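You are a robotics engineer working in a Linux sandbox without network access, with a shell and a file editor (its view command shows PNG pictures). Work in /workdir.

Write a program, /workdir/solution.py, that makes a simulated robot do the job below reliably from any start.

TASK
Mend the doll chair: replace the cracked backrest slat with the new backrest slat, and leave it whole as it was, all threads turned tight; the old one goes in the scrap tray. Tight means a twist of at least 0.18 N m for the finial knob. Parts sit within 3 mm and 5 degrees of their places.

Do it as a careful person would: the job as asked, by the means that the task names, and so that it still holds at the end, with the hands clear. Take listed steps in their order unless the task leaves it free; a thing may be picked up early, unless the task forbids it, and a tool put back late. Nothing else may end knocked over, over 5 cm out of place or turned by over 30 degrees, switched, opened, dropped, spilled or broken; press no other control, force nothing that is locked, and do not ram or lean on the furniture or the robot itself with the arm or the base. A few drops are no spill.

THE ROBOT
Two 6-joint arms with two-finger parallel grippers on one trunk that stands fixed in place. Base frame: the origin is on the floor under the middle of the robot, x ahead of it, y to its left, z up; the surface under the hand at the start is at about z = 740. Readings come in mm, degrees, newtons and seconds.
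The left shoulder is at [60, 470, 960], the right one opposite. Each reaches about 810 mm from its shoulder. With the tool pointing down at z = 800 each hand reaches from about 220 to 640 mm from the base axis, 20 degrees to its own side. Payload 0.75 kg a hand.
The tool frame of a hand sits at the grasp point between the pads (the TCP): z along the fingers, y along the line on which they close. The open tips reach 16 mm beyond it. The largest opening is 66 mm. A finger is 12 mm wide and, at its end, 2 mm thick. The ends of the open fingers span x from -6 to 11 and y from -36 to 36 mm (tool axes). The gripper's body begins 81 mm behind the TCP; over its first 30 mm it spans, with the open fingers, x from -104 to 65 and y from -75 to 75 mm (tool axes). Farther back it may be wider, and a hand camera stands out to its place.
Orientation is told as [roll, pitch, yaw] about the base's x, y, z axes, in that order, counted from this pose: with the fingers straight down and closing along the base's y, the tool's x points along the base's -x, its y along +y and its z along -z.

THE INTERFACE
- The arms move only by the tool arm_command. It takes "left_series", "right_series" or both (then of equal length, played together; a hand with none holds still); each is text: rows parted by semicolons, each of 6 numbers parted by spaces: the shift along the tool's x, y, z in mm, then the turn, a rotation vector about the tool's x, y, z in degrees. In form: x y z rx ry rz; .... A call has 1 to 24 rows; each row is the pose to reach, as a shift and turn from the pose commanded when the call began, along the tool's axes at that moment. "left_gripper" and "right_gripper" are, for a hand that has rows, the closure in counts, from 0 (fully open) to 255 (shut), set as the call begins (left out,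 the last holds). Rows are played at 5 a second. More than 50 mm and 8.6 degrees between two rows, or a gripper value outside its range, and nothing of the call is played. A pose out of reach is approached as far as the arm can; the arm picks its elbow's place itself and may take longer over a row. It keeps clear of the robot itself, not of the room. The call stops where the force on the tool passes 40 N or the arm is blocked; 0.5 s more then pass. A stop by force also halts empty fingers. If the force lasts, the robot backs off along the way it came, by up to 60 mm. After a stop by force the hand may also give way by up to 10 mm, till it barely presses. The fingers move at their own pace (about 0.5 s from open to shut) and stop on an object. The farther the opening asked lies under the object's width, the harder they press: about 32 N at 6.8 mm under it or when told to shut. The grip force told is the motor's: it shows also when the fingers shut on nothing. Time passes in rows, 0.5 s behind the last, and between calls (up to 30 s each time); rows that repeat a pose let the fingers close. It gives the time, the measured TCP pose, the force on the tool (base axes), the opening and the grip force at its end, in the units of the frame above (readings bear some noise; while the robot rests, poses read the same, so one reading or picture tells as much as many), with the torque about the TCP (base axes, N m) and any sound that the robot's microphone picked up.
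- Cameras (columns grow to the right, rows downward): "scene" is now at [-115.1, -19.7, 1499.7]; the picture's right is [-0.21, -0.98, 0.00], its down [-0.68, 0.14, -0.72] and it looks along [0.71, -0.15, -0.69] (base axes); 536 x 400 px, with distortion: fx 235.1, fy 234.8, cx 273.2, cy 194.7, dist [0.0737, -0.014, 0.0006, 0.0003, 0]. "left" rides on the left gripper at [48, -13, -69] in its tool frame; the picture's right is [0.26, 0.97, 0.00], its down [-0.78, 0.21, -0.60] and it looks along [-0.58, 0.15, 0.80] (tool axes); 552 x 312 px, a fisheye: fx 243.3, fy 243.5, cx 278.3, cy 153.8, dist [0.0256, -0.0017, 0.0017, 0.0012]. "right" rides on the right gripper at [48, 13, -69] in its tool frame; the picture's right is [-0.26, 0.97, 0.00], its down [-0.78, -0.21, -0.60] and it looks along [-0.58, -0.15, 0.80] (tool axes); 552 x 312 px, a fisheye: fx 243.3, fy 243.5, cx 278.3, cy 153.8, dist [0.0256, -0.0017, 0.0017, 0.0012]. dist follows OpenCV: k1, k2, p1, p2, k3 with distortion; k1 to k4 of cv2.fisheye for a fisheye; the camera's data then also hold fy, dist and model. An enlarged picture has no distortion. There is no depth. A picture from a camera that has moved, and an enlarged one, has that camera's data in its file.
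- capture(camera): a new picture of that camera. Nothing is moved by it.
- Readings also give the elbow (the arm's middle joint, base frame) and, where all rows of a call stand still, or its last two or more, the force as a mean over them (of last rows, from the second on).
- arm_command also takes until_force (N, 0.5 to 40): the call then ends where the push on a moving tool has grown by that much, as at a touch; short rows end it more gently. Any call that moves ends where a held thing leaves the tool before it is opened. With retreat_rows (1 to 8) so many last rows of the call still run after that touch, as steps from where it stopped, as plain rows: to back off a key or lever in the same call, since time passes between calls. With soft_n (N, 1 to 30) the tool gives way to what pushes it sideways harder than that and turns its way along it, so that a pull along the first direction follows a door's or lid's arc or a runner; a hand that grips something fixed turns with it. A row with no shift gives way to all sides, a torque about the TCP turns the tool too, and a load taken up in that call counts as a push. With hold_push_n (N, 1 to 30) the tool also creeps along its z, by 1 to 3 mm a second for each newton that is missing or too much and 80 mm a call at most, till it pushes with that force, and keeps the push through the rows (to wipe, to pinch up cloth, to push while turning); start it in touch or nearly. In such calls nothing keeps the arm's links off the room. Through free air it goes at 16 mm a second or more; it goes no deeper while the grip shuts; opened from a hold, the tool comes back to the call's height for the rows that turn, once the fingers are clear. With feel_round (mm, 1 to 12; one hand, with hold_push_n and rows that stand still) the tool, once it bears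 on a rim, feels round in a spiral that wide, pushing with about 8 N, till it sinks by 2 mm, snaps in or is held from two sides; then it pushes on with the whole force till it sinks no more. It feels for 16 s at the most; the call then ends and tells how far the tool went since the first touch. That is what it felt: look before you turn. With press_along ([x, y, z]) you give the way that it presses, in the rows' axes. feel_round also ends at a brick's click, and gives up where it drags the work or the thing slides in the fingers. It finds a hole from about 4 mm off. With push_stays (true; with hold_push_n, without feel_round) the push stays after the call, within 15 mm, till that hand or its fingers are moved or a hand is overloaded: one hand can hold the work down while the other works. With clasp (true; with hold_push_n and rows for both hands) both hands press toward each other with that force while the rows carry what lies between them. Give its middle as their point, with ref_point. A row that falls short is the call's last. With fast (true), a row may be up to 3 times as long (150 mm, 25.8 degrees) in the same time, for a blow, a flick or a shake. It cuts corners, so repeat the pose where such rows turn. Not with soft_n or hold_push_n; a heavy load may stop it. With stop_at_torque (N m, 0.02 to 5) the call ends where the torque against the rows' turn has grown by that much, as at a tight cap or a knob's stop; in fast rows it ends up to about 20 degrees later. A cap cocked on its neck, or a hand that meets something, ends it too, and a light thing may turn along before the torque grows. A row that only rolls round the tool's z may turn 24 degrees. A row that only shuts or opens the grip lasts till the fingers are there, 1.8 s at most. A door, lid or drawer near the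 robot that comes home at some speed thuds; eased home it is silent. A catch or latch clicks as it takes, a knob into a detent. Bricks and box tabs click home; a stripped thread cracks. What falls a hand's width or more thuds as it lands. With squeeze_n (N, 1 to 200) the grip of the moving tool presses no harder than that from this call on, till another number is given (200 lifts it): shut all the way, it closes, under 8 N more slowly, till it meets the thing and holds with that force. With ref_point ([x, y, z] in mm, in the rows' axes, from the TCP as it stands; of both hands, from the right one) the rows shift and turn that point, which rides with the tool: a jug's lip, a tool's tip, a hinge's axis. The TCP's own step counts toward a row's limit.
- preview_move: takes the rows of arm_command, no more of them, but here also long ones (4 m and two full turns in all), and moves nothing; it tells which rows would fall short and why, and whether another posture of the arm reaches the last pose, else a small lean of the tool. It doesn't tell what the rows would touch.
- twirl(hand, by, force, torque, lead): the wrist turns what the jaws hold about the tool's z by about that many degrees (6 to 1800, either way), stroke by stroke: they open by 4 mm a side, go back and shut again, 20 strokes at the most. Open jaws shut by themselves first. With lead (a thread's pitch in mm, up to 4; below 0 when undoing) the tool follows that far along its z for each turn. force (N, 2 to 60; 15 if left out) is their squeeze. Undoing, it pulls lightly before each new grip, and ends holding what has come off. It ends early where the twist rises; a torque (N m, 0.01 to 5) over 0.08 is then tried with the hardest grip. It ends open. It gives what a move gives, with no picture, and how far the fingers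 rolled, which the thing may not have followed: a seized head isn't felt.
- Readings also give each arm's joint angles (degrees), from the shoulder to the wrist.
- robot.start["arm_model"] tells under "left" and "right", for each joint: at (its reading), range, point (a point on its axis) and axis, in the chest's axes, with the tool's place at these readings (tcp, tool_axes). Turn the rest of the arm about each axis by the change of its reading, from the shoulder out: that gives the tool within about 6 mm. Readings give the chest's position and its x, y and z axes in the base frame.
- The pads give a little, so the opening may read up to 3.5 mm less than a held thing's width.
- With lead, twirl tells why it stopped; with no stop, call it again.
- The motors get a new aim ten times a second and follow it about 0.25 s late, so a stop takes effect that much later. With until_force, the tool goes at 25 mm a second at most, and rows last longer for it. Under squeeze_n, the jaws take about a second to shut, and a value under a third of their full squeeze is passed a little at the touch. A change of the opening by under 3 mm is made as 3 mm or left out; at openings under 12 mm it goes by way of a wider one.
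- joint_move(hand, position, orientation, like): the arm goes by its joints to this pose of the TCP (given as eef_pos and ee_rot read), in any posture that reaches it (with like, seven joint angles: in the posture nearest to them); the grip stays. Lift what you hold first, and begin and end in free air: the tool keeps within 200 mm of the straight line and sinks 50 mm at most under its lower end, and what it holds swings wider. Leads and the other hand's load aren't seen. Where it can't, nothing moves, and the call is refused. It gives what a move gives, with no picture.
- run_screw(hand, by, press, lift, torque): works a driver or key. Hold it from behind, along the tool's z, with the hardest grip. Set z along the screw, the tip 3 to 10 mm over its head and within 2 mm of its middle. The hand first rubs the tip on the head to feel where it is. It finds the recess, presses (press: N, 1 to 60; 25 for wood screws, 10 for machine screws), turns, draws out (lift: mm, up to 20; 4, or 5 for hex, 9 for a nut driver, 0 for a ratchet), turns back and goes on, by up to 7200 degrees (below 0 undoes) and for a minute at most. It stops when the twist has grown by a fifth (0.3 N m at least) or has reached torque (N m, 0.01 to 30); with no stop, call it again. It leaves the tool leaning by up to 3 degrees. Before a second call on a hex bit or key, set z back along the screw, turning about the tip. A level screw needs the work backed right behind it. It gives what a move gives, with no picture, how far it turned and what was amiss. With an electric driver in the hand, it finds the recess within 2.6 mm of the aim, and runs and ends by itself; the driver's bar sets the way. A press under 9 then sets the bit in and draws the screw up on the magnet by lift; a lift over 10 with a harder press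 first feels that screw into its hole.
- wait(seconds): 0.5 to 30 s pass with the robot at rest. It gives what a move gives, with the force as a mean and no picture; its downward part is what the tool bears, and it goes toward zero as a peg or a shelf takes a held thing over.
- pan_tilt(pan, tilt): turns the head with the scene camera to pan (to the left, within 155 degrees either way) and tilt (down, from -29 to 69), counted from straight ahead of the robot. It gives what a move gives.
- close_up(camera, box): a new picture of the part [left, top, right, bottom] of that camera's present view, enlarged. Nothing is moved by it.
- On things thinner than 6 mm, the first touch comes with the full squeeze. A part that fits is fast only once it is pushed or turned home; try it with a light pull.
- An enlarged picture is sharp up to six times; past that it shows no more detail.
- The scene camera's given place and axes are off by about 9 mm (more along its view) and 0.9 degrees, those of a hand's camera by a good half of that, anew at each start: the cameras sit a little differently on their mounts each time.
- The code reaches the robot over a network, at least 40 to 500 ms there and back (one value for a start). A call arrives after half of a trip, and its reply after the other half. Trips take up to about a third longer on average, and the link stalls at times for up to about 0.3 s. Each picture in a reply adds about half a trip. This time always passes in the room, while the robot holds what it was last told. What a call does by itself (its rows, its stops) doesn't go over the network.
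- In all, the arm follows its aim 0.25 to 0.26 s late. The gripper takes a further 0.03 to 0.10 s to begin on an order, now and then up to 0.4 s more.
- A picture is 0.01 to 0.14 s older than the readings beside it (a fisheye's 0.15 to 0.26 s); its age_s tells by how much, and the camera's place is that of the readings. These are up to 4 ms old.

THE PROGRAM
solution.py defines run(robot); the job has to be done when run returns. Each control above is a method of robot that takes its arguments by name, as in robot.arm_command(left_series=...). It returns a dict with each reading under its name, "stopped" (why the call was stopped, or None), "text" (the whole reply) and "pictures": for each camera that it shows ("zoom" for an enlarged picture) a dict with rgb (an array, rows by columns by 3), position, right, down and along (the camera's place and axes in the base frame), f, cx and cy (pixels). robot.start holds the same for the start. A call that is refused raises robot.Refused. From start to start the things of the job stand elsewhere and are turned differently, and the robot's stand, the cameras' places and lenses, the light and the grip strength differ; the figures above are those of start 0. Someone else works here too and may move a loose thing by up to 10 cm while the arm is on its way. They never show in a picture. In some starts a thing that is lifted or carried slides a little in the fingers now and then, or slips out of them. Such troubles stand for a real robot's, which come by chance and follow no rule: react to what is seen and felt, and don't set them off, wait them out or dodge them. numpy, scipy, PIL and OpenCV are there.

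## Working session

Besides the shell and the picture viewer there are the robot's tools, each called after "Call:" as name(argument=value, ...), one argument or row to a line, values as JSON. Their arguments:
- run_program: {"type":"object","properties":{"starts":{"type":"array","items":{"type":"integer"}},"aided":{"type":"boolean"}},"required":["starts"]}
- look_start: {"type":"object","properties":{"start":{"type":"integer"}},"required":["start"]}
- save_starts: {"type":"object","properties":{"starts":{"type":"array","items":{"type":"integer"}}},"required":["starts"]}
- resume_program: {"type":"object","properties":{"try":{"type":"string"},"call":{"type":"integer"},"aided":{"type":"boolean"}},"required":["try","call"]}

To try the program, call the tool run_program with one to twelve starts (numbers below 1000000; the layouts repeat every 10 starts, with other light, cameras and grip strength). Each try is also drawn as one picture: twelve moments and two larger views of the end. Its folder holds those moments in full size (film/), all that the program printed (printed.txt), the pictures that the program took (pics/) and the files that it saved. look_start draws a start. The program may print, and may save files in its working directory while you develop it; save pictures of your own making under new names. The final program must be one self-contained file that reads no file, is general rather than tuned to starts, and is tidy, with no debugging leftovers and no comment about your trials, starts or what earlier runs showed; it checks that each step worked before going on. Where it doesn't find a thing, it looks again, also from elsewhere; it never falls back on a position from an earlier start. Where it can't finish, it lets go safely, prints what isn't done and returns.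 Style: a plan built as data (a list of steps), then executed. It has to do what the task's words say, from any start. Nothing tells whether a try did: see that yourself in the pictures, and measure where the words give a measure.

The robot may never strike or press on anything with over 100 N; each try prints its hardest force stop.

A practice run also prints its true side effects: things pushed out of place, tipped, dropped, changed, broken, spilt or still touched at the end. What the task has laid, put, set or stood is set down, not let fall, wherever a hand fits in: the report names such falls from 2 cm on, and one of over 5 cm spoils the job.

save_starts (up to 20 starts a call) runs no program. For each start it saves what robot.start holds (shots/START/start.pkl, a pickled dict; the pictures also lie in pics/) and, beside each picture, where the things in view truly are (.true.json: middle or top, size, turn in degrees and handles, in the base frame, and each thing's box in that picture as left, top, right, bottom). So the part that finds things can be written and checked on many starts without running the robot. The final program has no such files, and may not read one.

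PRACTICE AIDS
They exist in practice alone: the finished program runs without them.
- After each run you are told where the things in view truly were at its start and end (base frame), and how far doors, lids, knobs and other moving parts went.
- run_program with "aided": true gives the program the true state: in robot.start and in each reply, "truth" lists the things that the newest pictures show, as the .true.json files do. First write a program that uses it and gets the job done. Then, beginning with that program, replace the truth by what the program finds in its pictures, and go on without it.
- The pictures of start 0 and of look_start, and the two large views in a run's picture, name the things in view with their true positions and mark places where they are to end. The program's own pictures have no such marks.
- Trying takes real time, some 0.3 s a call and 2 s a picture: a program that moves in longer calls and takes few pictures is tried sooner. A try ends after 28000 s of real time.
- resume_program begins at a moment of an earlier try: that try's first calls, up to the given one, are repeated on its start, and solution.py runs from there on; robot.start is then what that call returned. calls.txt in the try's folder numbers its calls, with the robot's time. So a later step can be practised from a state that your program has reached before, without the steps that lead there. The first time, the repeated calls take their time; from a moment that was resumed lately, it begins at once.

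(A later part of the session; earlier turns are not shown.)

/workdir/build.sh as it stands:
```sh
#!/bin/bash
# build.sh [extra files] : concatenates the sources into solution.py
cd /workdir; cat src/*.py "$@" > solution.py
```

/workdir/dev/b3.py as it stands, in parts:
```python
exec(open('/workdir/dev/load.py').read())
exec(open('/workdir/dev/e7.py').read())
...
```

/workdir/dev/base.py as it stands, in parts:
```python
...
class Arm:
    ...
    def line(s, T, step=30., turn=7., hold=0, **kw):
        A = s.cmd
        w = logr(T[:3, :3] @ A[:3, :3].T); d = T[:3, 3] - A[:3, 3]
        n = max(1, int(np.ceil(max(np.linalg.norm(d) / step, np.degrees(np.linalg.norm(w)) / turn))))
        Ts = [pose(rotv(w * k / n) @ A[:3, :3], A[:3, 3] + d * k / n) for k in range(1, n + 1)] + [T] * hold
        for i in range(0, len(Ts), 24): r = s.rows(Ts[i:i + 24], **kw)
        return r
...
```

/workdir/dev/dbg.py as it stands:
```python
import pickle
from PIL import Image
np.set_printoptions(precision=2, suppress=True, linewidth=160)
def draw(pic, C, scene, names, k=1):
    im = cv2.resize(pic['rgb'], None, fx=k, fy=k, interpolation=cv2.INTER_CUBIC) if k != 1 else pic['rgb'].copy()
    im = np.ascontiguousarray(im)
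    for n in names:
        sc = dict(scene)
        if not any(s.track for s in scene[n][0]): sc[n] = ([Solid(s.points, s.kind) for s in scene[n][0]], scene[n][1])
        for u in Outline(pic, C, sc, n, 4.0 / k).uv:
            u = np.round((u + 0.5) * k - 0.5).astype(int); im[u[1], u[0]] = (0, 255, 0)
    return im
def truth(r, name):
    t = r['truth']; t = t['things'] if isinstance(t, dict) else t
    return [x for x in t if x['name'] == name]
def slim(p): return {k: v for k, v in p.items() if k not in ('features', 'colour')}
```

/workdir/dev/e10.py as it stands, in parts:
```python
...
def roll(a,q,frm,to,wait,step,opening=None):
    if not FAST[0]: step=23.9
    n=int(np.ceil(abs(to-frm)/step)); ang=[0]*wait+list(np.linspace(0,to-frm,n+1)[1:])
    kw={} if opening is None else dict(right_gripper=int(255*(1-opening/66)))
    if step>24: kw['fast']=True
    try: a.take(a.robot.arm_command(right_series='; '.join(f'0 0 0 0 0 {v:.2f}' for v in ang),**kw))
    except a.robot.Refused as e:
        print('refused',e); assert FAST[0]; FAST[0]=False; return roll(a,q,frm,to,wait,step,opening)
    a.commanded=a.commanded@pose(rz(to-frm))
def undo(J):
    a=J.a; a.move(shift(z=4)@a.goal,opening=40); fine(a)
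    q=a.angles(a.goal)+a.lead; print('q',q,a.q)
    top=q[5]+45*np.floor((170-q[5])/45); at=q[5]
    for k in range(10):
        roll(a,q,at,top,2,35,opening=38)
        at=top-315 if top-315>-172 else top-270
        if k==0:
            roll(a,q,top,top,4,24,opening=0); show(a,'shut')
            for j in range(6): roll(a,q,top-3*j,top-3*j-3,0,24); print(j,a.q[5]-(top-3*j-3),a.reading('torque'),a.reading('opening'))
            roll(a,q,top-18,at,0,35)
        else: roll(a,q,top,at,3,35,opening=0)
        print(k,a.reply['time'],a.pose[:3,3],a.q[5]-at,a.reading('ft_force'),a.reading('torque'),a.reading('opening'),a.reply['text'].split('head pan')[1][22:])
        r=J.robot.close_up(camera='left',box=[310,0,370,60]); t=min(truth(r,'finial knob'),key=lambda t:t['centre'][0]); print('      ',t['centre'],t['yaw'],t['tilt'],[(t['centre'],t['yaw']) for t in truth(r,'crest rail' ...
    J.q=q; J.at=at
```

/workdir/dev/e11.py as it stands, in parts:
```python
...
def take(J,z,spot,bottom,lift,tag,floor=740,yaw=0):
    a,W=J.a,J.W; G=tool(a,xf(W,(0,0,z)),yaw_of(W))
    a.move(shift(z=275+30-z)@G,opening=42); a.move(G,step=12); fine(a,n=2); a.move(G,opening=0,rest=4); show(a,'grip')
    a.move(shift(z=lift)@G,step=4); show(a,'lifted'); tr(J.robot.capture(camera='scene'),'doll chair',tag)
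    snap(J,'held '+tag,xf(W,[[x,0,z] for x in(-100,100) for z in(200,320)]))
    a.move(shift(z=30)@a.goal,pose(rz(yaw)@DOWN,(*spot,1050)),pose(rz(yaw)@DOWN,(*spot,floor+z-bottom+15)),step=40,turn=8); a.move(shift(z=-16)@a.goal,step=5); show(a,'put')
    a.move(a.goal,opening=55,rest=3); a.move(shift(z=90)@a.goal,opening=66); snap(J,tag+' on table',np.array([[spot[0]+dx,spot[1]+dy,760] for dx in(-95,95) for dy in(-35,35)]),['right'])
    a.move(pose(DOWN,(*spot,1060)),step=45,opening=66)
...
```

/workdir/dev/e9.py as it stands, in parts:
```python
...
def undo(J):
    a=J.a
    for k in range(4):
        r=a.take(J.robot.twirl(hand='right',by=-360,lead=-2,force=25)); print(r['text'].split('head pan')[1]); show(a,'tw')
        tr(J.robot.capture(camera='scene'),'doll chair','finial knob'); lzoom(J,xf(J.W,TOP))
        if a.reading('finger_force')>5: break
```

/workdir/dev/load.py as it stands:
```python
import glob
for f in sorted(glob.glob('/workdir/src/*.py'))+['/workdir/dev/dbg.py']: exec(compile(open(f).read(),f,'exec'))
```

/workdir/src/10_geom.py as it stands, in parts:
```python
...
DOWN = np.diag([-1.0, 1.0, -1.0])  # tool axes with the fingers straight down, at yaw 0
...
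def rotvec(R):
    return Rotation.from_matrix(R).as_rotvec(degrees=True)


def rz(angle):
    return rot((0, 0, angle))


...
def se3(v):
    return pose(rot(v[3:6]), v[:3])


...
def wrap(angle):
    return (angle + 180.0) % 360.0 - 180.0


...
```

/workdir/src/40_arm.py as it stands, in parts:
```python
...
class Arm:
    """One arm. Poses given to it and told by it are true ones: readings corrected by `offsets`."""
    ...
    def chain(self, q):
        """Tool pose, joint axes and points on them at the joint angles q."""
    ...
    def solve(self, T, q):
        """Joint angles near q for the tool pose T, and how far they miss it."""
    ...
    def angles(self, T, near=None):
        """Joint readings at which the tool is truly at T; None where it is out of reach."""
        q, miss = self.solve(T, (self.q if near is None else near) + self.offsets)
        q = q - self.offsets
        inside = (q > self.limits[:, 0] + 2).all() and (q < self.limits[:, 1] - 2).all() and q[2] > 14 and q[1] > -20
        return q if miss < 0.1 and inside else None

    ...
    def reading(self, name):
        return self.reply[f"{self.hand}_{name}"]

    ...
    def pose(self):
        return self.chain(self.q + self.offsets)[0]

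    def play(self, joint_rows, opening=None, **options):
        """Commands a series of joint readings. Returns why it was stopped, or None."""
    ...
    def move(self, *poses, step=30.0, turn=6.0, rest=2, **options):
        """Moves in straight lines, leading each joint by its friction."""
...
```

View /workdir/pics/s.png

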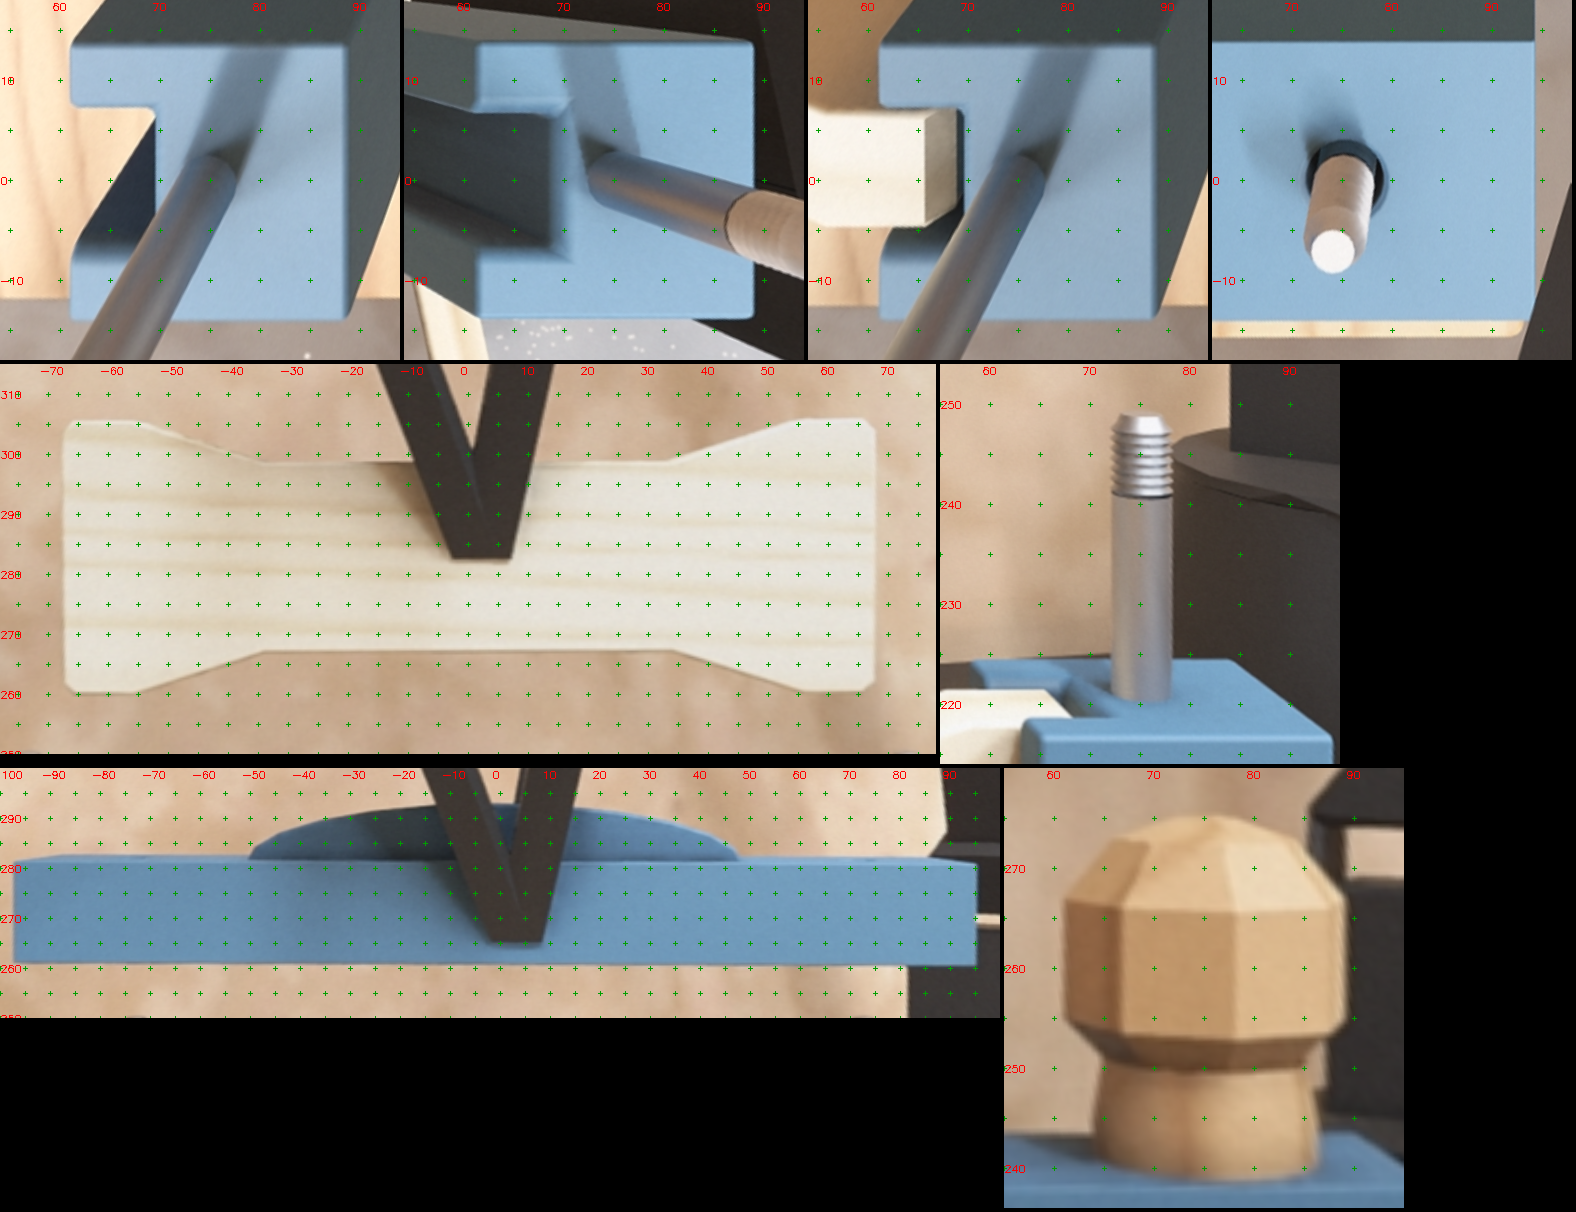

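```bash
cd /workdir && cat dev/e6.py; ls runs/009_start0 runs/010_start0; head -c 5000 runs/009_start0/printed.txt; echo; head -c 1500 runs/010_start0/printed.txt
```

```text
def run(robot):
    a=Arm(robot,'right'); out=[]
    def tool(x,y,z,yaw): return pose(rz(yaw)@DOWN,(x,y,z))
    a.move(tool(400,-230,1040,0))
    q0=a.angles(a.goal); u=0
    seq=[0]*8+[.05]*20+[0]*8+[-.05]*36+[0]*8+[.8]+[0]*10+[.2]+[0]*10+[-.4]+[0]*10
    for d in seq:
        u+=d
        a.play([q0+u*np.array([1,1,-1,1,1,1])]*2)
        out.append(np.r_[u*np.array([1,1,-1,1,1,1]),a.q-q0,np.array(a.reading('joint angles'))[JOINTS]-q0,a.reply['time']])
    pickle.dump(np.array(out),open('ramp.pkl','wb'))
runs/009_start0:
calls.txt
film
film.png
pics
printed.txt
ramp.pkl
solution.py

runs/010_start0:
calls.txt
film
film.png
pics
printed.txt
solution.py

[2.01, 0.58, 0.67, 1.24, 0.91, 1.12, 0.62, 0.77, 0.79, 0.78] [-0.2  0.3  0. ] drift [0.1 0.1 0.4] sag [ 0.04 -0.32  0.02  0.   -0.1   0.12]
[1.92, 1.78, 1.04, 1.01, 0.78, 1.01, 0.57, 0.73, 0.75, 0.67] [-0.2  0.1  0.3] drift [-0.2  0.1  0.2] sag [ 0.31 -0.6   0.18  0.   -0.1   0.27]
[2.93, 2.98, 2.9, 2.83, 2.54, 2.58, 2.44, 1.25, 1.16, 1.12] [-0.2  0.1  0. ] drift [ 0.3  0.1 -0.1] sag [-0.07 -0.03 -0.02  0.   -0.1   0.05]
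[1.76, 1.92, 2.1, 2.03, 1.97, 1.91, 1.54, 0.68, 0.41, 0.22] [-0.1  0.2  0. ] drift [ 0.1 -0.   0.4] sag [ 0.18 -0.4  -0.07  0.   -0.1   0.05]
[1.37, 1.51, 1.47, 1.06, 0.71, 0.44, 0.35, 0.22] [ 0.1 -0.3  0. ] drift [-0.2 -0.3  0.1] sag [-0.05 -0.19  0.09  0.   -0.1  -0.1 ]
[1.95, 1.43, 0.54, 1.54, 1.1, 0.75, 0.59, 0.58, 0.64, 0.71] [-0.  -0.  -0.3] drift [ 0.1 -0.1 -0.1] sag [ 0.07 -0.14  0.03  0.   -0.1  -0.15]
[1.98, 0.54, 0.52, 0.54, 0.51, 0.46, 0.32, 0.3, 0.3, 0.22] [-0.5  0.1 -0.2] drift [-0.1  0.1  0.1] sag [ 0.21 -0.32  0.08  0.   -0.1   0.32]
[1.7, 1.64, 1.3, 0.24] [-0.2 -0.   0. ] drift [0.3 0.3 0.1] sag [ 0.15 -0.14 -0.07  0.   -0.1   0.2 ]
[3.9, 2.97, 2.69, 2.46, 1.36, 1.14, 1.18, 0.79, 2.08, 3.06] [ 0.3 -0.  -0.2] drift [1.  0.5 0.6] sag [-0.04 -0.58  0.07  0.   -0.1   0.38]
[3.52, 4.11, 3.37, 3.37, 0.95, 0.82, 0.82, 0.7, 0.62, 1.23] [ 0.3 -0.  -0.1] drift [ 0.5 -0.1  0.1] sag [-0.18 -0.1   0.11  0.   -0.1   0.41]
```

```bash
cd /workdir && cat > dev/plot.py <<'E'
import numpy as np, cv2
from PIL import Image
def plot(series,w=760,h=250,title='',x=None):
    im=np.full((h,w,3),255,np.uint8); lo=min(np.min(s) for s in series); hi=max(np.max(s) for s in series)+1e-9
    Y=lambda v:(h-10-(v-lo)/(hi-lo)*(h-20)); st=10**np.floor(np.log10(hi-lo)); st=st/2 if (hi-lo)/st<4 else st
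    for v in np.arange(np.ceil(lo/st)*st,hi,st): cv2.line(im,(0,int(Y(v))),(w,int(Y(v))),(220,220,220)); cv2.putText(im,f'{v:.2g}',(0,int(Y(v))),0,.35,(0,0,0))
    for s,c in zip(series,[(255,0,0),(0,0,255),(0,150,0),(200,120,0),(0,0,0),(200,0,200)]):
        xx=np.arange(len(s)) if x is None else np.array(x); xx=30+(xx-xx[0])/(xx[-1]-xx[0])*(w-40)
        P=np.c_[xx,Y(np.array(s))].astype(np.int32); cv2.polylines(im,[P],False,c,1,cv2.LINE_AA)
        for p in P: cv2.circle(im,tuple(int(v) for v in p),1,c,-1)
    cv2.putText(im,title,(50,15),0,.5,(0,0,0)); return im
def grid(ims,name,cols=2): Image.fromarray(np.vstack([np.hstack(ims[i:i+cols]) for i in range(0,len(ims),cols)])).save(name)
E
python3 -c "
exec(open('dev/plot.py').read()); import pickle
o=pickle.load(open('runs/009_start0/ramp.pkl','rb')); print(o[-1,-1]-o[0,-1],len(o))
grid([plot([o[:,j],o[:,6+j]],title=f'q{j}') for j in range(6)],'pics/s.png')"
```

```text
145.6 113
```

View /workdir/pics/s.png

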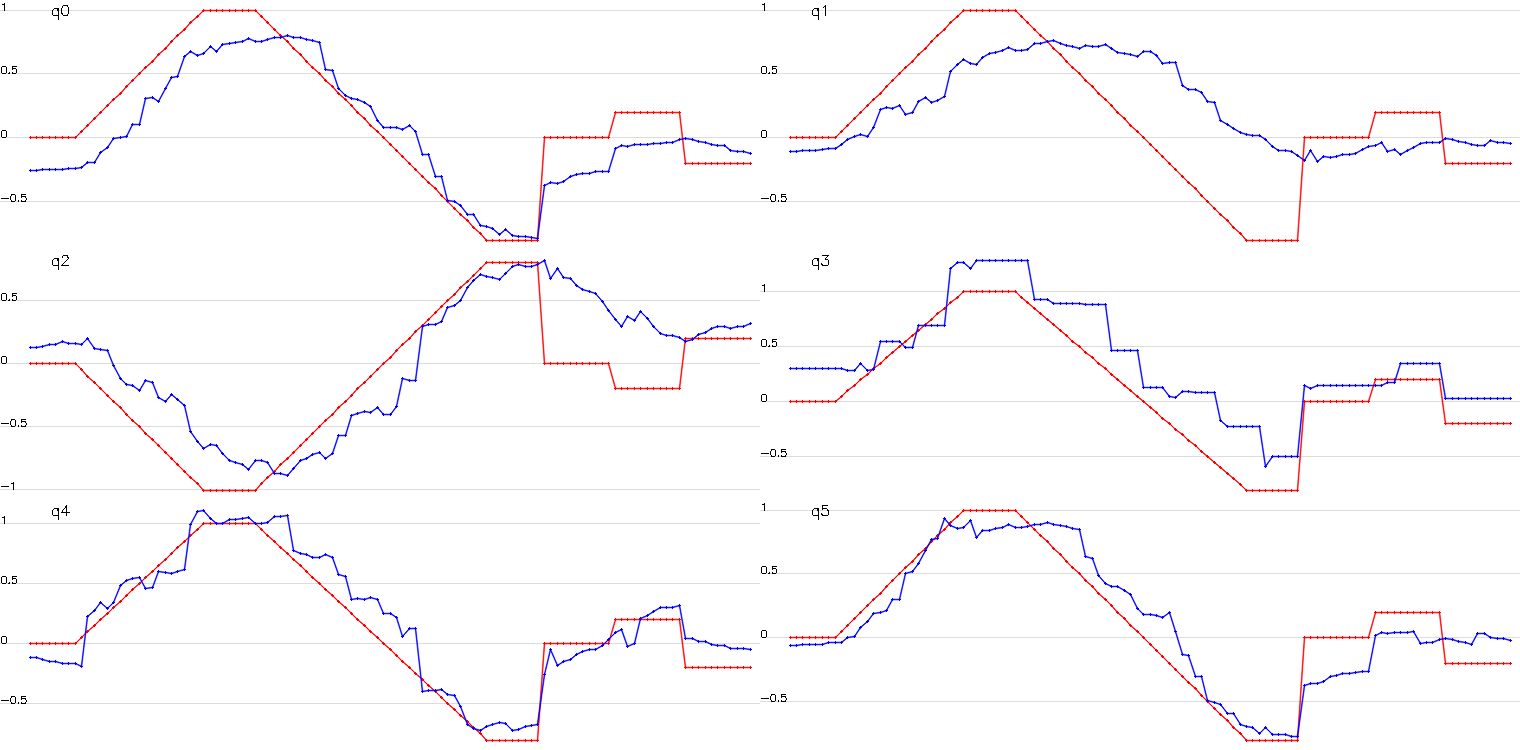

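```bash
cd /workdir && cat > dev/b4.py <<'E'
exec(open('/workdir/dev/load.py').read()); exec(open('dev/plot.py').read())
st=pickle.load(open('runs/016_start6/state_first.pkl','rb')); a=Arm.__new__(Arm); a.__dict__.update(st['a'])
log=pickle.load(open('runs/017_start6/log.pkl','rb')); D=[]
for n,name,kw,r in log:
    if name!='arm_command' or 'right_series' not in kw: continue
    rows=[np.array(x.split(),float) for x in kw['right_series'].split(';')]
    a.commanded=a.commanded@se3(rows[-1]); a.take(r); qc=a.solve(a.commanded,a.q)[0]
    F,ax,pt=a.chain(a.q); J=np.vstack([np.cross(ax,F[:3,3]-pt).T/1000,ax.T])
    tau=J.T@np.r_[a.reading('ft_force'),a.reading('torque')]
    D.append(np.r_[n,wrap(qc-a.q),tau,a.reading('finger_force')>5,len(rows)])
D=np.array(D); print(D[:8]); print(D[(D[:,0]>157)&(D[:,0]<164)])
ims=[]
for j in range(6):
    im=np.full((300,500,3),255,np.uint8); m=np.abs(D[:,7+j]).max()*1.05
    cv2.line(im,(250,0),(250,300),(200,200,200)); cv2.line(im,(0,150),(500,150),(200,200,200))
    for d in D: cv2.circle(im,(int(250+d[1+j]*160),int(150-d[7+j]/m*150)),2,(255,0,0) if d[13] else (0,0,255),-1)
    k=np.polyfit(D[:,7+j],D[:,1+j],1); print(j,k,np.std(D[:,1+j]-np.polyval(k,D[:,7+j])),np.std(D[:,1+j]))
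    cv2.putText(im,f'q{j} tau max {m:.2f}, x +-1.56 deg',(5,15),0,.5,(0,0,0)); ims.append(im)
grid(ims,'pics/s.png',3)
E
python3 dev/b4.py
```

```text
[[90.   -0.08 -0.88  1.23  0.35 -0.81 -0.05 -0.22  0.49  0.84 -0.06  0.63  0.04  0.    7.  ]
 [91.   -0.04 -1.11  0.45  0.05 -0.66  0.02  0.25  0.77  0.93  0.16  0.45  0.02  0.    7.  ]
 [92.    0.25 -1.48  0.59  0.35 -0.2   0.17  0.33 -0.3  -1.69  0.   -1.45 -0.04  0.    5.  ]
 [93.    0.37 -1.61  0.74  0.11 -0.33  0.22  0.11 -0.33 -1.76 -0.04 -1.51 -0.03  0.    5.  ]
 [95.    0.15 -1.49  0.69  0.17 -0.44  0.62  0.1   0.05 -0.84 -0.01 -0.84 -0.02  0.   10.  ]
 [96.    0.19 -1.25  0.47  0.47 -0.55 -0.34  0.22  0.08 -0.28 -0.12 -0.17  0.03  1.   15.  ]
 [97.    0.16 -1.09  0.52  0.25 -0.6   0.56 -0.16  0.87  0.71  0.02  0.21 -0.05  0.   14.  ]
 [98.    0.18 -1.05  0.54  0.45 -0.39 -0.94 -0.01 -1.83 -2.01 -0.28 -0.72  0.03  1.   15.  ]]
[[158.    -0.01  -0.65   0.66   0.52  -0.44  -0.23   0.15   0.07  -0.26  -0.03  -0.25  -0.06   0.    10.  ]
 [159.     0.28  -0.11   0.11   0.26   0.07   0.04  -0.34  -0.35  -0.52  -0.24  -0.21  -0.06   0.     5.  ]
 [160.     0.25  -0.01   0.57   0.45  -0.21   0.19  -0.25  -0.58  -0.45  -0.18  -0.08  -0.01   0.     5.  ]
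 [161.    -0.02  -0.2    0.28   0.28  -0.15   0.12   0.06  -1.18  -0.77   0.08  -0.01  -0.03   1.     5.  ]
 [162.    -0.08  -0.34   0.     0.23  -0.26  -0.06  -0.15   1.02   1.55   0.03   0.72  -0.01   1.    24.  ]
 [163.    -0.11  -0.87   0.49   0.51  -0.51  -0.08   0.07   0.07  -0.15   0.02  -0.14  -0.02   1.     1.  ]]
0 [-0.27 -0.02] 0.19100679249300878 0.2047296411301678
1 [-0.13 -0.6 ] 0.4271105150378091 0.43381810298322276
2 [-0.18  0.33] 0.3655121641047111 0.39163108112338707
3 [-0.98  0.01] 0.5384934263516924 0.5523537067853388
4 [-0.07 -0.26] 0.2203550270503772 0.22309733775886073
5 [-5.37  0.01] 0.38848281706868776 0.4315575271780486
```

View /workdir/pics/s.png

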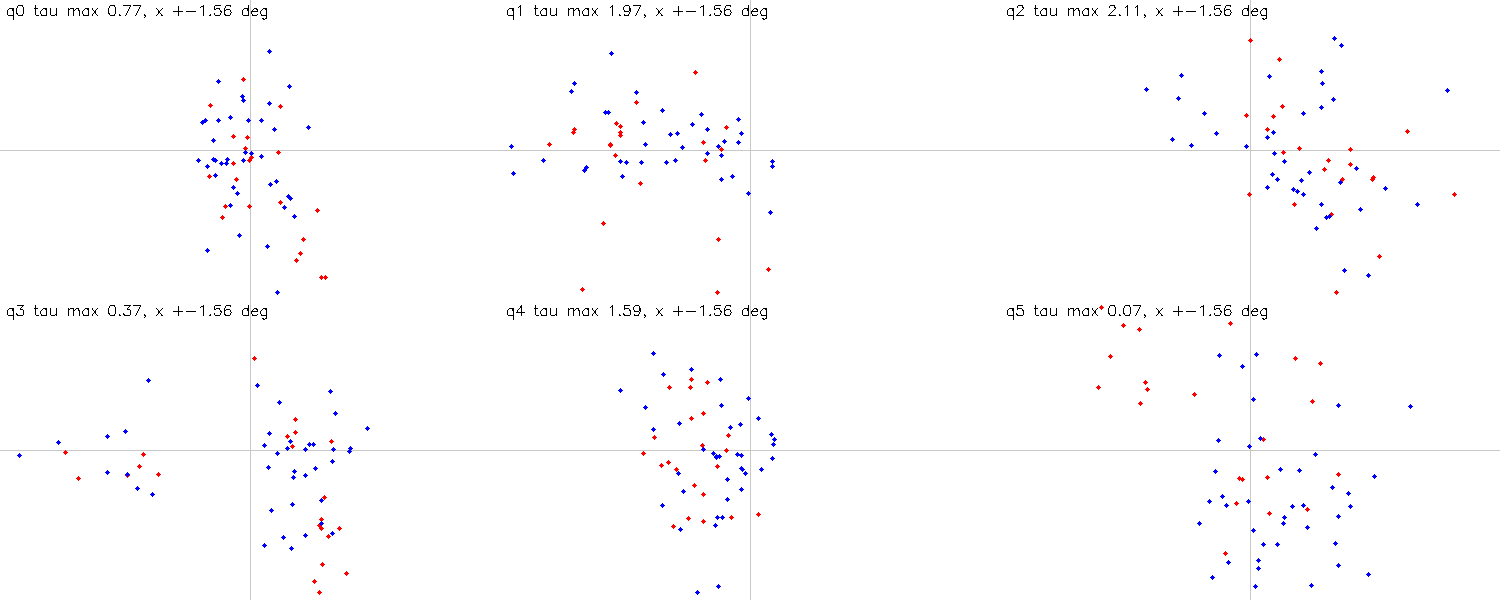

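```bash
cd /workdir && cat > dev/b5.py <<'E'
exec(open('/workdir/dev/load.py').read())
st=pickle.load(open('runs/013_start6/state_cal.pkl','rb')); a=Arm.__new__(Arm); a.__dict__.update(st['a'])
L=lambda r:pickle.load(open(f'runs/{r}_start6/log.pkl','rb'))
a.take(pickle.load(open('shots/6/start.pkl','rb'))); a.commanded=a.read
log=[x for x in L('013') if x[0]<=34]+L('015')+L('016')[:14]+L('017')
for n,name,kw,r in log:
    if name!='arm_command' or 'right_series' not in kw: continue
    rows=[np.array(x.split(),float) for x in kw['right_series'].split(';')]
    a.commanded=a.commanded@se3(rows[-1]); a.take(r)
    d=np.r_[a.commanded[:3,3]-a.read[:3,3],rotvec(a.commanded[:3,:3]@a.read[:3,:3].T)]
    if not(50<n<70 or 97<n<110) and n<150: print(n,np.round(a.read[:3,3]),np.round(d,1),a.reading('ft_force'),a.reading('finger_force')>5,r['text'].split('head pan')[1][22:].strip())
E
python3 dev/b5.py
```

```text
2 [ 240.  -53. 1092.] [ 3.6  0.5  1.7  1.1  0.6 -0.4] [-1.1, -4.1, -2.5] False 
4 [ 242. -157. 1076.] [-0.3  0.   2.5  0.7  0.6  0.1] [0.3, 1.4, 1.1] False 
6 [ 431. -238. 1054.] [-1.5  1.8  2.3  0.1 -0.2  0.4] [-1.4, -0.3, -0.2] False 
8 [ 407. -210. 1059.] [-0.8 -1.   3.3  0.6 -0.1 -0. ] [2.0, 0.6, -0.5] False 
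10 [ 325. -202. 1052.] [ 1.   1.   3.   0.5 -0.4 -0.3] [-0.9, -0.6, -1.5] False 
12 [ 425.  -86. 1018.] [-0.8 -0.1  3.   0.7 -0.2  0. ] [-4.0, -2.7, -3.2] False 
13 [426. -80. 973.] [-0.4  0.6  3.4  0.8 -0.1  0.1] [-1.8, -2.1, -1.0] False 
14 [425. -80. 973.] [-0.1  0.7  3.3  0.9 -0.2  0.1] [-3.2, -2.9, -0.4] True 
15 [426. -82. 992.] [-0.2  2.6 11.8  1.9 -0.6  0.1] [-3.6, -4.7, -7.9] True 
16 [ 401. -160.  991.] [-0.1  0.8 16.4  2.1 -1.2  0. ] [2.4, 2.6, -7.7] True 
18 [ 402. -160.  977.] [-1.5  0.4  2.3  1.  -0.1  0.2] [1.1, 0.3, 4.3] True 
19 [ 402. -159.  976.] [-1.8 -0.7  2.9  0.6 -0.1  0.1] [3.7, 1.3, 1.0] False 
20 [ 393. -158. 1023.] [ 0.6  0.1  5.7  0.9 -0.3 -0. ] [-1.0, -0.5, -1.8] False 
22 [ 331. -208. 1062.] [ 0.3  0.6  2.7  0.5 -0.3  0.2] [-0.8, -0.5, -0.5] False 
27 [ 329. -140. 1044.] [ 2.1  0.3  3.3  0.6  0.1 -0.2] [-1.2, -1.8, -2.1] False 
29 [ 331. -138.  999.] [-0.2 -1.7  2.8  0.5  0.3 -0.2] [2.4, 2.4, 0.4] False 
30 [ 332. -139. 1000.] [-3.7  0.2 -3.2  0.1  0.8 -0. ] [0.6, 1.0, 1.7] False 
31 [ 331. -141.  999.] [-4.3  1.3 -2.6  0.1  0.8  0. ] [0.8, 1.5, 2.1] False 
32 [ 331. -140. 1000.] [-4.3  1.  -2.9  0.1  0.8  0. ] [-0.1, -0.4, 0.6] False 
35 [ 333. -140. 1004.] [-1.8  0.3  1.6  0.5  0.1  0.1] [-0.3, -0.2, -0.1] False 
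36 [ 332. -140. 1003.] [-3.5  1.1 -2.   0.3  0.7 -0.1] [1.6, 0.2, 1.5] False 
37 [ 331. -140. 1005.] [-3.6  1.3 -3.7  0.   1.  -0. ] [0.1, 0.5, 2.0] False 
38 [ 330. -140. 1005.] [-3.2  1.2 -4.4  0.   1.1 -0.1] [0.8, 0.5, 1.4] False 
40 [ 329. -140. 1002.] [-1.6  0.5 -1.4  0.3  0.5 -0.2] [0.4, 0.0, 0.5] False 
41 [ 330. -140. 1002.] [-2.4  0.6 -1.1  0.2  0.6  0. ] [2.1, -0.6, 2.8] True 
42 [ 329. -140. 1002.] [-2.1  0.5 -1.1  0.1  0.5  0.4] [1.3, -0.3, 1.1] True 
43 [ 329. -139. 1002.] [-1.9  0.3 -1.   0.1  0.5  0.7] [0.2, 0.4, 1.6] True 
44 [ 329. -139. 1002.] [-1.9  0.3 -1.   0.1  0.5  0.7] [-0.1, -2.1, -0.1] True 
45 [ 329. -140. 1002.] [-1.9  0.4 -1.   0.1  0.4  0.7] [-0.1, -0.6, -0.1] True 
46 [ 329. -140. 1002.] [-1.6  0.5 -1.   0.2  0.4  0.8] [-0.2, -2.7, 0.0] True 
47 [ 329. -140. 1002.] [-1.6  0.5 -1.   0.3  0.4  0.6] [-0.3, -1.8, 0.2] True 
48 [ 328. -140. 1002.] [-1.3  0.4 -1.4  0.2  0.4  1. ] [-0.7, 0.2, 3.9] True 
50 [ 328. -139. 1001.] [-0.9  0.1 -0.5  0.3  0.3 -0.4] [-0.8, -1.1, -0.4] False 
71 [ 328. -139. 1001.] [-1.2  0.  -0.1  0.2  0.3 -0.5] [-0.7, -0.6, 0.0] False 
72 [ 329. -139. 1001.] [-2.1  0.1 -0.1  0.2  0.6  0.8] [0.9, 1.0, 2.0] True 
74 [ 328. -140. 1001.] [-1.4  0.5  0.   0.5  0.3 -0.6] [-0.1, -0.3, 0.3] False 
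75 [ 328. -140. 1001.] [-1.2  0.4  0.   0.3  0.3  0.8] [0.5, -0.7, -0.3] True 
76 [ 330. -139. 1034.] [-1.3 -0.2  4.   0.6  0.1  0. ] [1.1, 0.7, -0.5] True 
78 [ 330. -140. 1034.] [-1.1  0.3  3.8  0.7  0.  -0.5] [0.6, -1.1, -0.3] True 
79 [ 332. -525.  771.] [-1.  -3.7  0.3 -0.6  0.1  0.2] [-1.9, 0.0, 0.0] True 
80 [ 333. -525.  757.] [-1.3 -2.7 -2.9 -0.6  0.3  0.1] [-5.3, -1.6, 16.8] True 
81 [ 333. -514.  757.] [ -1.3 -14.1  -3.   -0.8  -0.3  -0.6] [-4.7, 10.6, 17.9] False 
82 [ 331. -524.  782.] [-0.2 -5.8  1.4 -0.8  0.1 -0.2] [2.0, -0.2, -1.1] False 
84 [ 328. -536. 1057.] [ 1.  -2.3  2.7 -0.7 -0.1 -0.1] [0.2, 1.3, -0.2] False 
85 [ 327. -201. 1063.] [ 1.6  0.9  2.5  0.4 -0.3 -0.2] [-2.4, -2.1, -2.0] False 
90 [ 474. -172. 1049.] [-1.3 -0.5  1.4  0.5 -0.2  0.1] [-2.3, -2.1, -1.5] False 
91 [ 472. -172. 1003.] [ 0.1 -0.2  7.5  0.8 -1.   0. ] [-2.3, -1.0, -1.8] False 
92 [ 474. -172. 1002.] [-3.9  1.3  9.9  1.  -0.6  0.1] [5.7, 4.8, 1.3] False 
93 [ 473. -173. 1007.] [-4.2  1.3 10.3  0.8 -0.9  0.2] [6.1, 4.6, 1.4] False 
95 [ 471. -172. 1008.] [-2.7  0.3  9.5  0.9 -0.9 -0.4] [3.3, 2.6, 0.3] False 
96 [ 471. -174. 1009.] [-2.5  2.2  8.5  1.2 -0.7  0.6] [1.3, 1.6, 0.5] True 
97 [ 470. -173. 1011.] [-1.8  1.5  6.9  1.  -0.8 -0.3] [-0.4, -0.8, -1.7] False 
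110 [ 473. -174. 1015.] [-4.6  3.   3.   0.5  0.   1.4] [2.9, 1.5, 0.4] True 
111 [ 471. -172. 1015.] [-2.5  0.2  2.3  0.4 -0.2 -0.1] [1.1, 2.0, 0.5] False 
112 [ 473. -174. 1016.] [-4.6  2.3  1.8  0.5  0.3  1.2] [0.9, -0.6, 0.7] True 
114 [ 476. -172. 1050.] [-2.8 -1.3  3.1  0.4 -0.1 -0. ] [3.5, 2.5, 0.4] True 
116 [ 475. -173. 1049.] [-2.1 -0.4  4.6  0.7 -0.4 -0.4] [-0.4, -0.4, -0.6] True 
117 [ 403. -529.  787.] [-1.9 -2.6 -0.2 -0.7 -0.2  0.4] [0.1, -0.1, -0.4] True 
118 [ 402. -528.  771.] [-0.5 -3.   0.6 -0.6 -0.1  0.3] [-1.1, -0.6, -0.5] True 
119 [ 402. -527.  771.] [-0.8 -3.6  0.6 -0.8 -0.1  0. ] [0.3, -0.2, 0.0] False 
120 [ 402. -528.  800.] [-0.8 -3.7  1.8 -0.8 -0.2 -0.1] [1.8, 0.1, -0.8] False 
122 [ 400. -535. 1056.] [ 0.3 -3.8  3.9 -0.8 -0.4 -0.4] [-0.4, -0.4, -0.1] False 
123 [ 329. -203. 1063.] [-0.2  1.   2.4  0.6  0.2 -0.2] [0.1, 0.1, 0.0] False 
126 [ 400. -157. 1042.] [-1.2 -1.6  3.   0.5  0.   0. ] [2.2, 1.9, 1.0] False 
127 [ 399. -158.  982.] [0.  0.2 1.2 0.6 0.1 0. ] [-0.4, 0.6, 0.2] False 
128 [ 400. -158.  981.] [-3.2  1.7 -3.   0.1  0.7  0.1] [1.4, 0.3, 0.6] False 
129 [ 398. -158.  980.] [-2.8  1.6 -2.7  0.   0.5  0.1] [0.6, -0.3, 1.8] False 
130 [ 398. -159.  981.] [ 0.8  0.5  2.4  0.4 -0.4  0.1] [-2.4, -1.0, 0.0] True 
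131 [ 400. -158. 1021.] [-0.9 -0.7  6.6  0.9 -0.2 -0.1] [3.2, 1.9, -0.2] True 
134 [ 545. -536.  773.] [ 2.  -3.9  5.4 -0.5 -0.8  0.3] [-3.5, 0.1, 0.0] True 
135 [ 546. -536.  761.] [ 0.7 -4.   1.  -0.6 -0.4  0.1] [-3.0, 0.9, 5.2] True 
136 [ 548. -536.  761.] [-1.2 -3.9  1.  -0.5  0.2  0.1] [0.6, -0.3, 0.6] False 
137 [ 546. -537.  843.] [ 0.3 -5.4  9.3 -0.9 -1.  -0.2] [4.0, -0.3, -0.5] False 
139 [ 547. -541. 1058.] [-0.9 -2.9  3.4 -0.9 -0.7 -0.4] [-5.3, 0.6, -2.7] False 
140 [ 329. -202. 1064.] [-1.3 -1.3  0.9  0.5  0.3 -0.2] [-0.6, -0.9, -0.8] False 
143 [ 309. -161. 1016.] [-0.8 -1.3  1.4  0.6  0.2 -0.2] [0.0, 0.8, 0.7] False 
146 [ 287. -116. 1010.] [-0.   0.6  2.4  0.8  0.4 -0.1] [0.3, 0.0, -0.8] False 
149 [ 474. -213. 1005.] [-0.2  0.9  0.1  0.4  0.   0.1] [-3.8, -1.7, -1.0] False 
```

```bash
cd /workdir && cat > dev/e12.py <<'E'
def run(robot):
    a=Arm(robot,'right'); rng=np.random.default_rng(1)
    T=pose(rz(-10)@DOWN,(400,-170,1075)); a.move(T); q0=a.angles(T); out={}
    def test(name,fn,n=7):
        E=[]
        for k in range(n):
            a.play([q0+a.sag+d for d in fn(k)]); E.append(np.r_[a.q-q0,a.pose[:3,3]-T[:3,3]])
        E=np.array(E); out[name]=E; print(name,'mean',E.mean(0),'\n    std',E.std(0))
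    one=np.ones(6); three=np.array([1,0,1,0,0,1.])
    test('runup',lambda k:[-1.3*one*u for u in(1,1,.5,0,0)])
    test('runup big',lambda k:[-3*one*u for u in(1,1,.66,.33,0,0,0)])
    test('slow',lambda k:[-1.5*one*u for u in [1,1]+list(np.linspace(1,0,8))])
    test('three',lambda k:[-1.3*three*u for u in(1,1,.5,0,0)])
    test('dither',lambda k:[rng.choice([-1,1],6)*1.5]*2+[one*(-1)**(i//2)*A for i,A in enumerate(np.linspace(1.0,0.1,14))]+[0*one])
    test('dither1',lambda k:[rng.choice([-1,1],6)*1.5]*2+[one*(-1)**i*A for i,A in enumerate(np.linspace(1.5,0.2,12))]+[0*one])
    test('still',lambda k:[0*one],6); print(out['still'])
    test('shoulder',lambda k:[np.array([0,.3*(k+1),0,0,0,0])],6); print(out['shoulder'])
E
./build.sh dev/dbg.py dev/e12.py
```

```text
(no output)
```

Call:
run_program(
  starts=[6,0],
  aided=true,
)

```text
start 6: the program crashed; ended at 15 s after 9 calls; force stops 0; side effects: none; picture: runs/018_start6/film.png
truly, at the start (base frame, mm): doll chair middle [360.0, -76.0, 864.0], turned -98.0 degrees; backrest slat middle [297.0, -308.0, 763.0], turned -70.0 degrees; backrest slat middle [423.0, -85.0, 937.0], turned -98.0 degrees; crest rail middle [423.0, -85.0, 977.0], turned -98.0 degrees; finial knob middle [434.0, -11.0, 998.0], turned -98.0 degrees; finial knob middle [413.0, -159.0, 998.0], turned -98.0 degrees; cracked backrest slat middle [423.0, -85.0, 891.0], turned -98.0 degrees; doll scrap top [481.0, -325.0, 744.0], turned -71.0 degrees; long spacer middle [346.0, 444.0, 750.0], turned 1.0 degrees; scrap tray middle [481.0, -325.0, 755.0], turned -71.0 degrees; long spacer middle [348.0, 373.0, 750.0], turned -180.0 degrees; short spacer middle [322.0, 302.0, 750.0], turned 0.0 degrees; long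 spacer middle [482.0, 443.0, 750.0], turned 179.0 degrees
truly, at the end (base frame, mm): doll chair middle [360.0, -76.0, 864.0], turned -98.0 degrees; backrest slat middle [297.0, -308.0, 763.0], turned -70.0 degrees; backrest slat middle [423.0, -85.0, 937.0], turned -98.0 degrees; crest rail middle [423.0, -85.0, 977.0], turned -98.0 degrees; finial knob middle [434.0, -11.0, 998.0], turned -98.0 degrees; finial knob middle [413.0, -159.0, 998.0], turned -98.0 degrees; cracked backrest slat middle [423.0, -85.0, 891.0], turned -98.0 degrees; doll scrap top [481.0, -325.0, 744.0], turned -71.0 degrees; scrap tray middle [481.0, -325.0, 755.0], turned -71.0 degrees; long spacer middle [346.0, 444.0, 750.0], turned 1.0 degrees; long spacer middle [348.0, 373.0, 750.0], turned -180.0 degrees; short spacer middle [322.0, 302.0, 750.0], turned 0.0 degrees; long spacer middle [482.0, 443.0, 750.0], turned 179.0 degrees
runup mean [-0.08 -0.07 -0.84 -0.5   0.11 -0.17  2.73 -0.71  4.9 ] 
    std [0.05 0.08 0.18 0.12 0.16 0.1  0.4  0.39 0.69]
Traceback (most recent call last):
  File "solution.py", line 553, in run
    test('runup big',lambda k:[-3*one*u for u in(1,1,.66,.33,0,0,0)])
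    ~~~~^^^^^^^^^^^^^^^^^^^^^^^^^^^^^^^^^^^^^^^^^^^^^^^^^^^^^^^^^^^^^
  File "solution.py", line 549, in test
    a.play([q0+a.sag+d for d in fn(k)]); E.append(np.r_[a.q-q0,a.pose[:3,3]-T[:3,3]])
    ~~~~~~^^^^^^^^^^^^^^^^^^^^^^^^^^^^^
  File "solution.py", line 473, in play
    self.take(self.robot.arm_command(**options))
              ~~~~~~~~~~~~~~~~~~~~~~^^^^^^^^^^^
Refused: row 1 steps farther than a row can; nothing moved

start 0: the program crashed; ended at 16 s after 9 calls; force stops 0; side effects: none; picture: runs/018_start0/film.png
truly, at the start (base frame, mm): doll chair middle [397.0, -81.0, 864.0], turned -111.0 degrees; backrest slat middle [297.0, -301.0, 763.0], turned -79.0 degrees; backrest slat middle [457.0, -104.0, 937.0], turned -111.0 degrees; crest rail middle [457.0, -104.0, 977.0], turned -111.0 degrees; finial knob middle [483.0, -33.0, 998.0], turned -111.0 degrees; finial knob middle [430.0, -174.0, 998.0], turned -111.0 degrees; cracked backrest slat middle [457.0, -104.0, 891.0], turned -111.0 degrees; doll scrap top [522.0, -321.0, 744.0], turned -97.0 degrees
truly, at the end (base frame, mm): doll chair middle [397.0, -81.0, 864.0], turned -111.0 degrees; backrest slat middle [297.0, -301.0, 763.0], turned -79.0 degrees; backrest slat middle [457.0, -104.0, 937.0], turned -111.0 degrees; crest rail middle [457.0, -104.0, 977.0], turned -111.0 degrees; finial knob middle [483.0, -33.0, 998.0], turned -111.0 degrees; finial knob middle [430.0, -174.0, 998.0], turned -111.0 degrees; cracked backrest slat middle [457.0, -104.0, 891.0], turned -111.0 degrees; doll scrap top [522.0, -321.0, 744.0], turned -97.0 degrees; scrap tray middle [522.0, -321.0, 755.0], turned -97.0 degrees
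runup mean [-0.25 -0.36 -0.47  0.01 -0.03 -0.35  1.71 -1.11  5.24] 
    std [0.08 0.1  0.32 0.13 0.22 0.07 0.4  0.24 1.67]
Traceback (most recent call last):
  File "solution.py", line 553, in run
    test('runup big',lambda k:[-3*one*u for u in(1,1,.66,.33,0,0,0)])
    ~~~~^^^^^^^^^^^^^^^^^^^^^^^^^^^^^^^^^^^^^^^^^^^^^^^^^^^^^^^^^^^^^
  File "solution.py", line 549, in test
    a.play([q0+a.sag+d for d in fn(k)]); E.append(np.r_[a.q-q0,a.pose[:3,3]-T[:3,3]])
    ~~~~~~^^^^^^^^^^^^^^^^^^^^^^^^^^^^^
  File "solution.py", line 473, in play
    self.take(self.robot.arm_command(**options))
              ~~~~~~~~~~~~~~~~~~~~~~^^^^^^^^^^^
Refused: row 1 steps farther than a row can; nothing moved
```

```bash
cd /workdir && sed -i "s/\[-3\*one\*u for u in(1,1,.66,.33,0,0,0)\]/[-3*one*u for u in(.5,1,1,.66,.33,0,0,0)]/; s/    test('runup',.*//; s/rng.choice(\[-1,1\],6)\*1.5\]\*2+\[one\*(-1)\*\*(i\/\/2)/rng.choice([-1,1],6)*1.2]*2+[one*(-1)**(i\/\/2)/; s/rng.choice(\[-1,1\],6)\*1.5\]\*2+\[one\*(-1)\*\*i\*A for i,A in enumerate(np.linspace(1.5/rng.choice([-1,1],6)*1.2]*2+[one*(-1)**i*A for i,A in enumerate(np.linspace(1.1/; s/    test('three',\(.*\)/    test('three',\1; print(out['three'])/" dev/e12.py; ./build.sh dev/dbg.py dev/e12.py
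```

```text
(no output)
```

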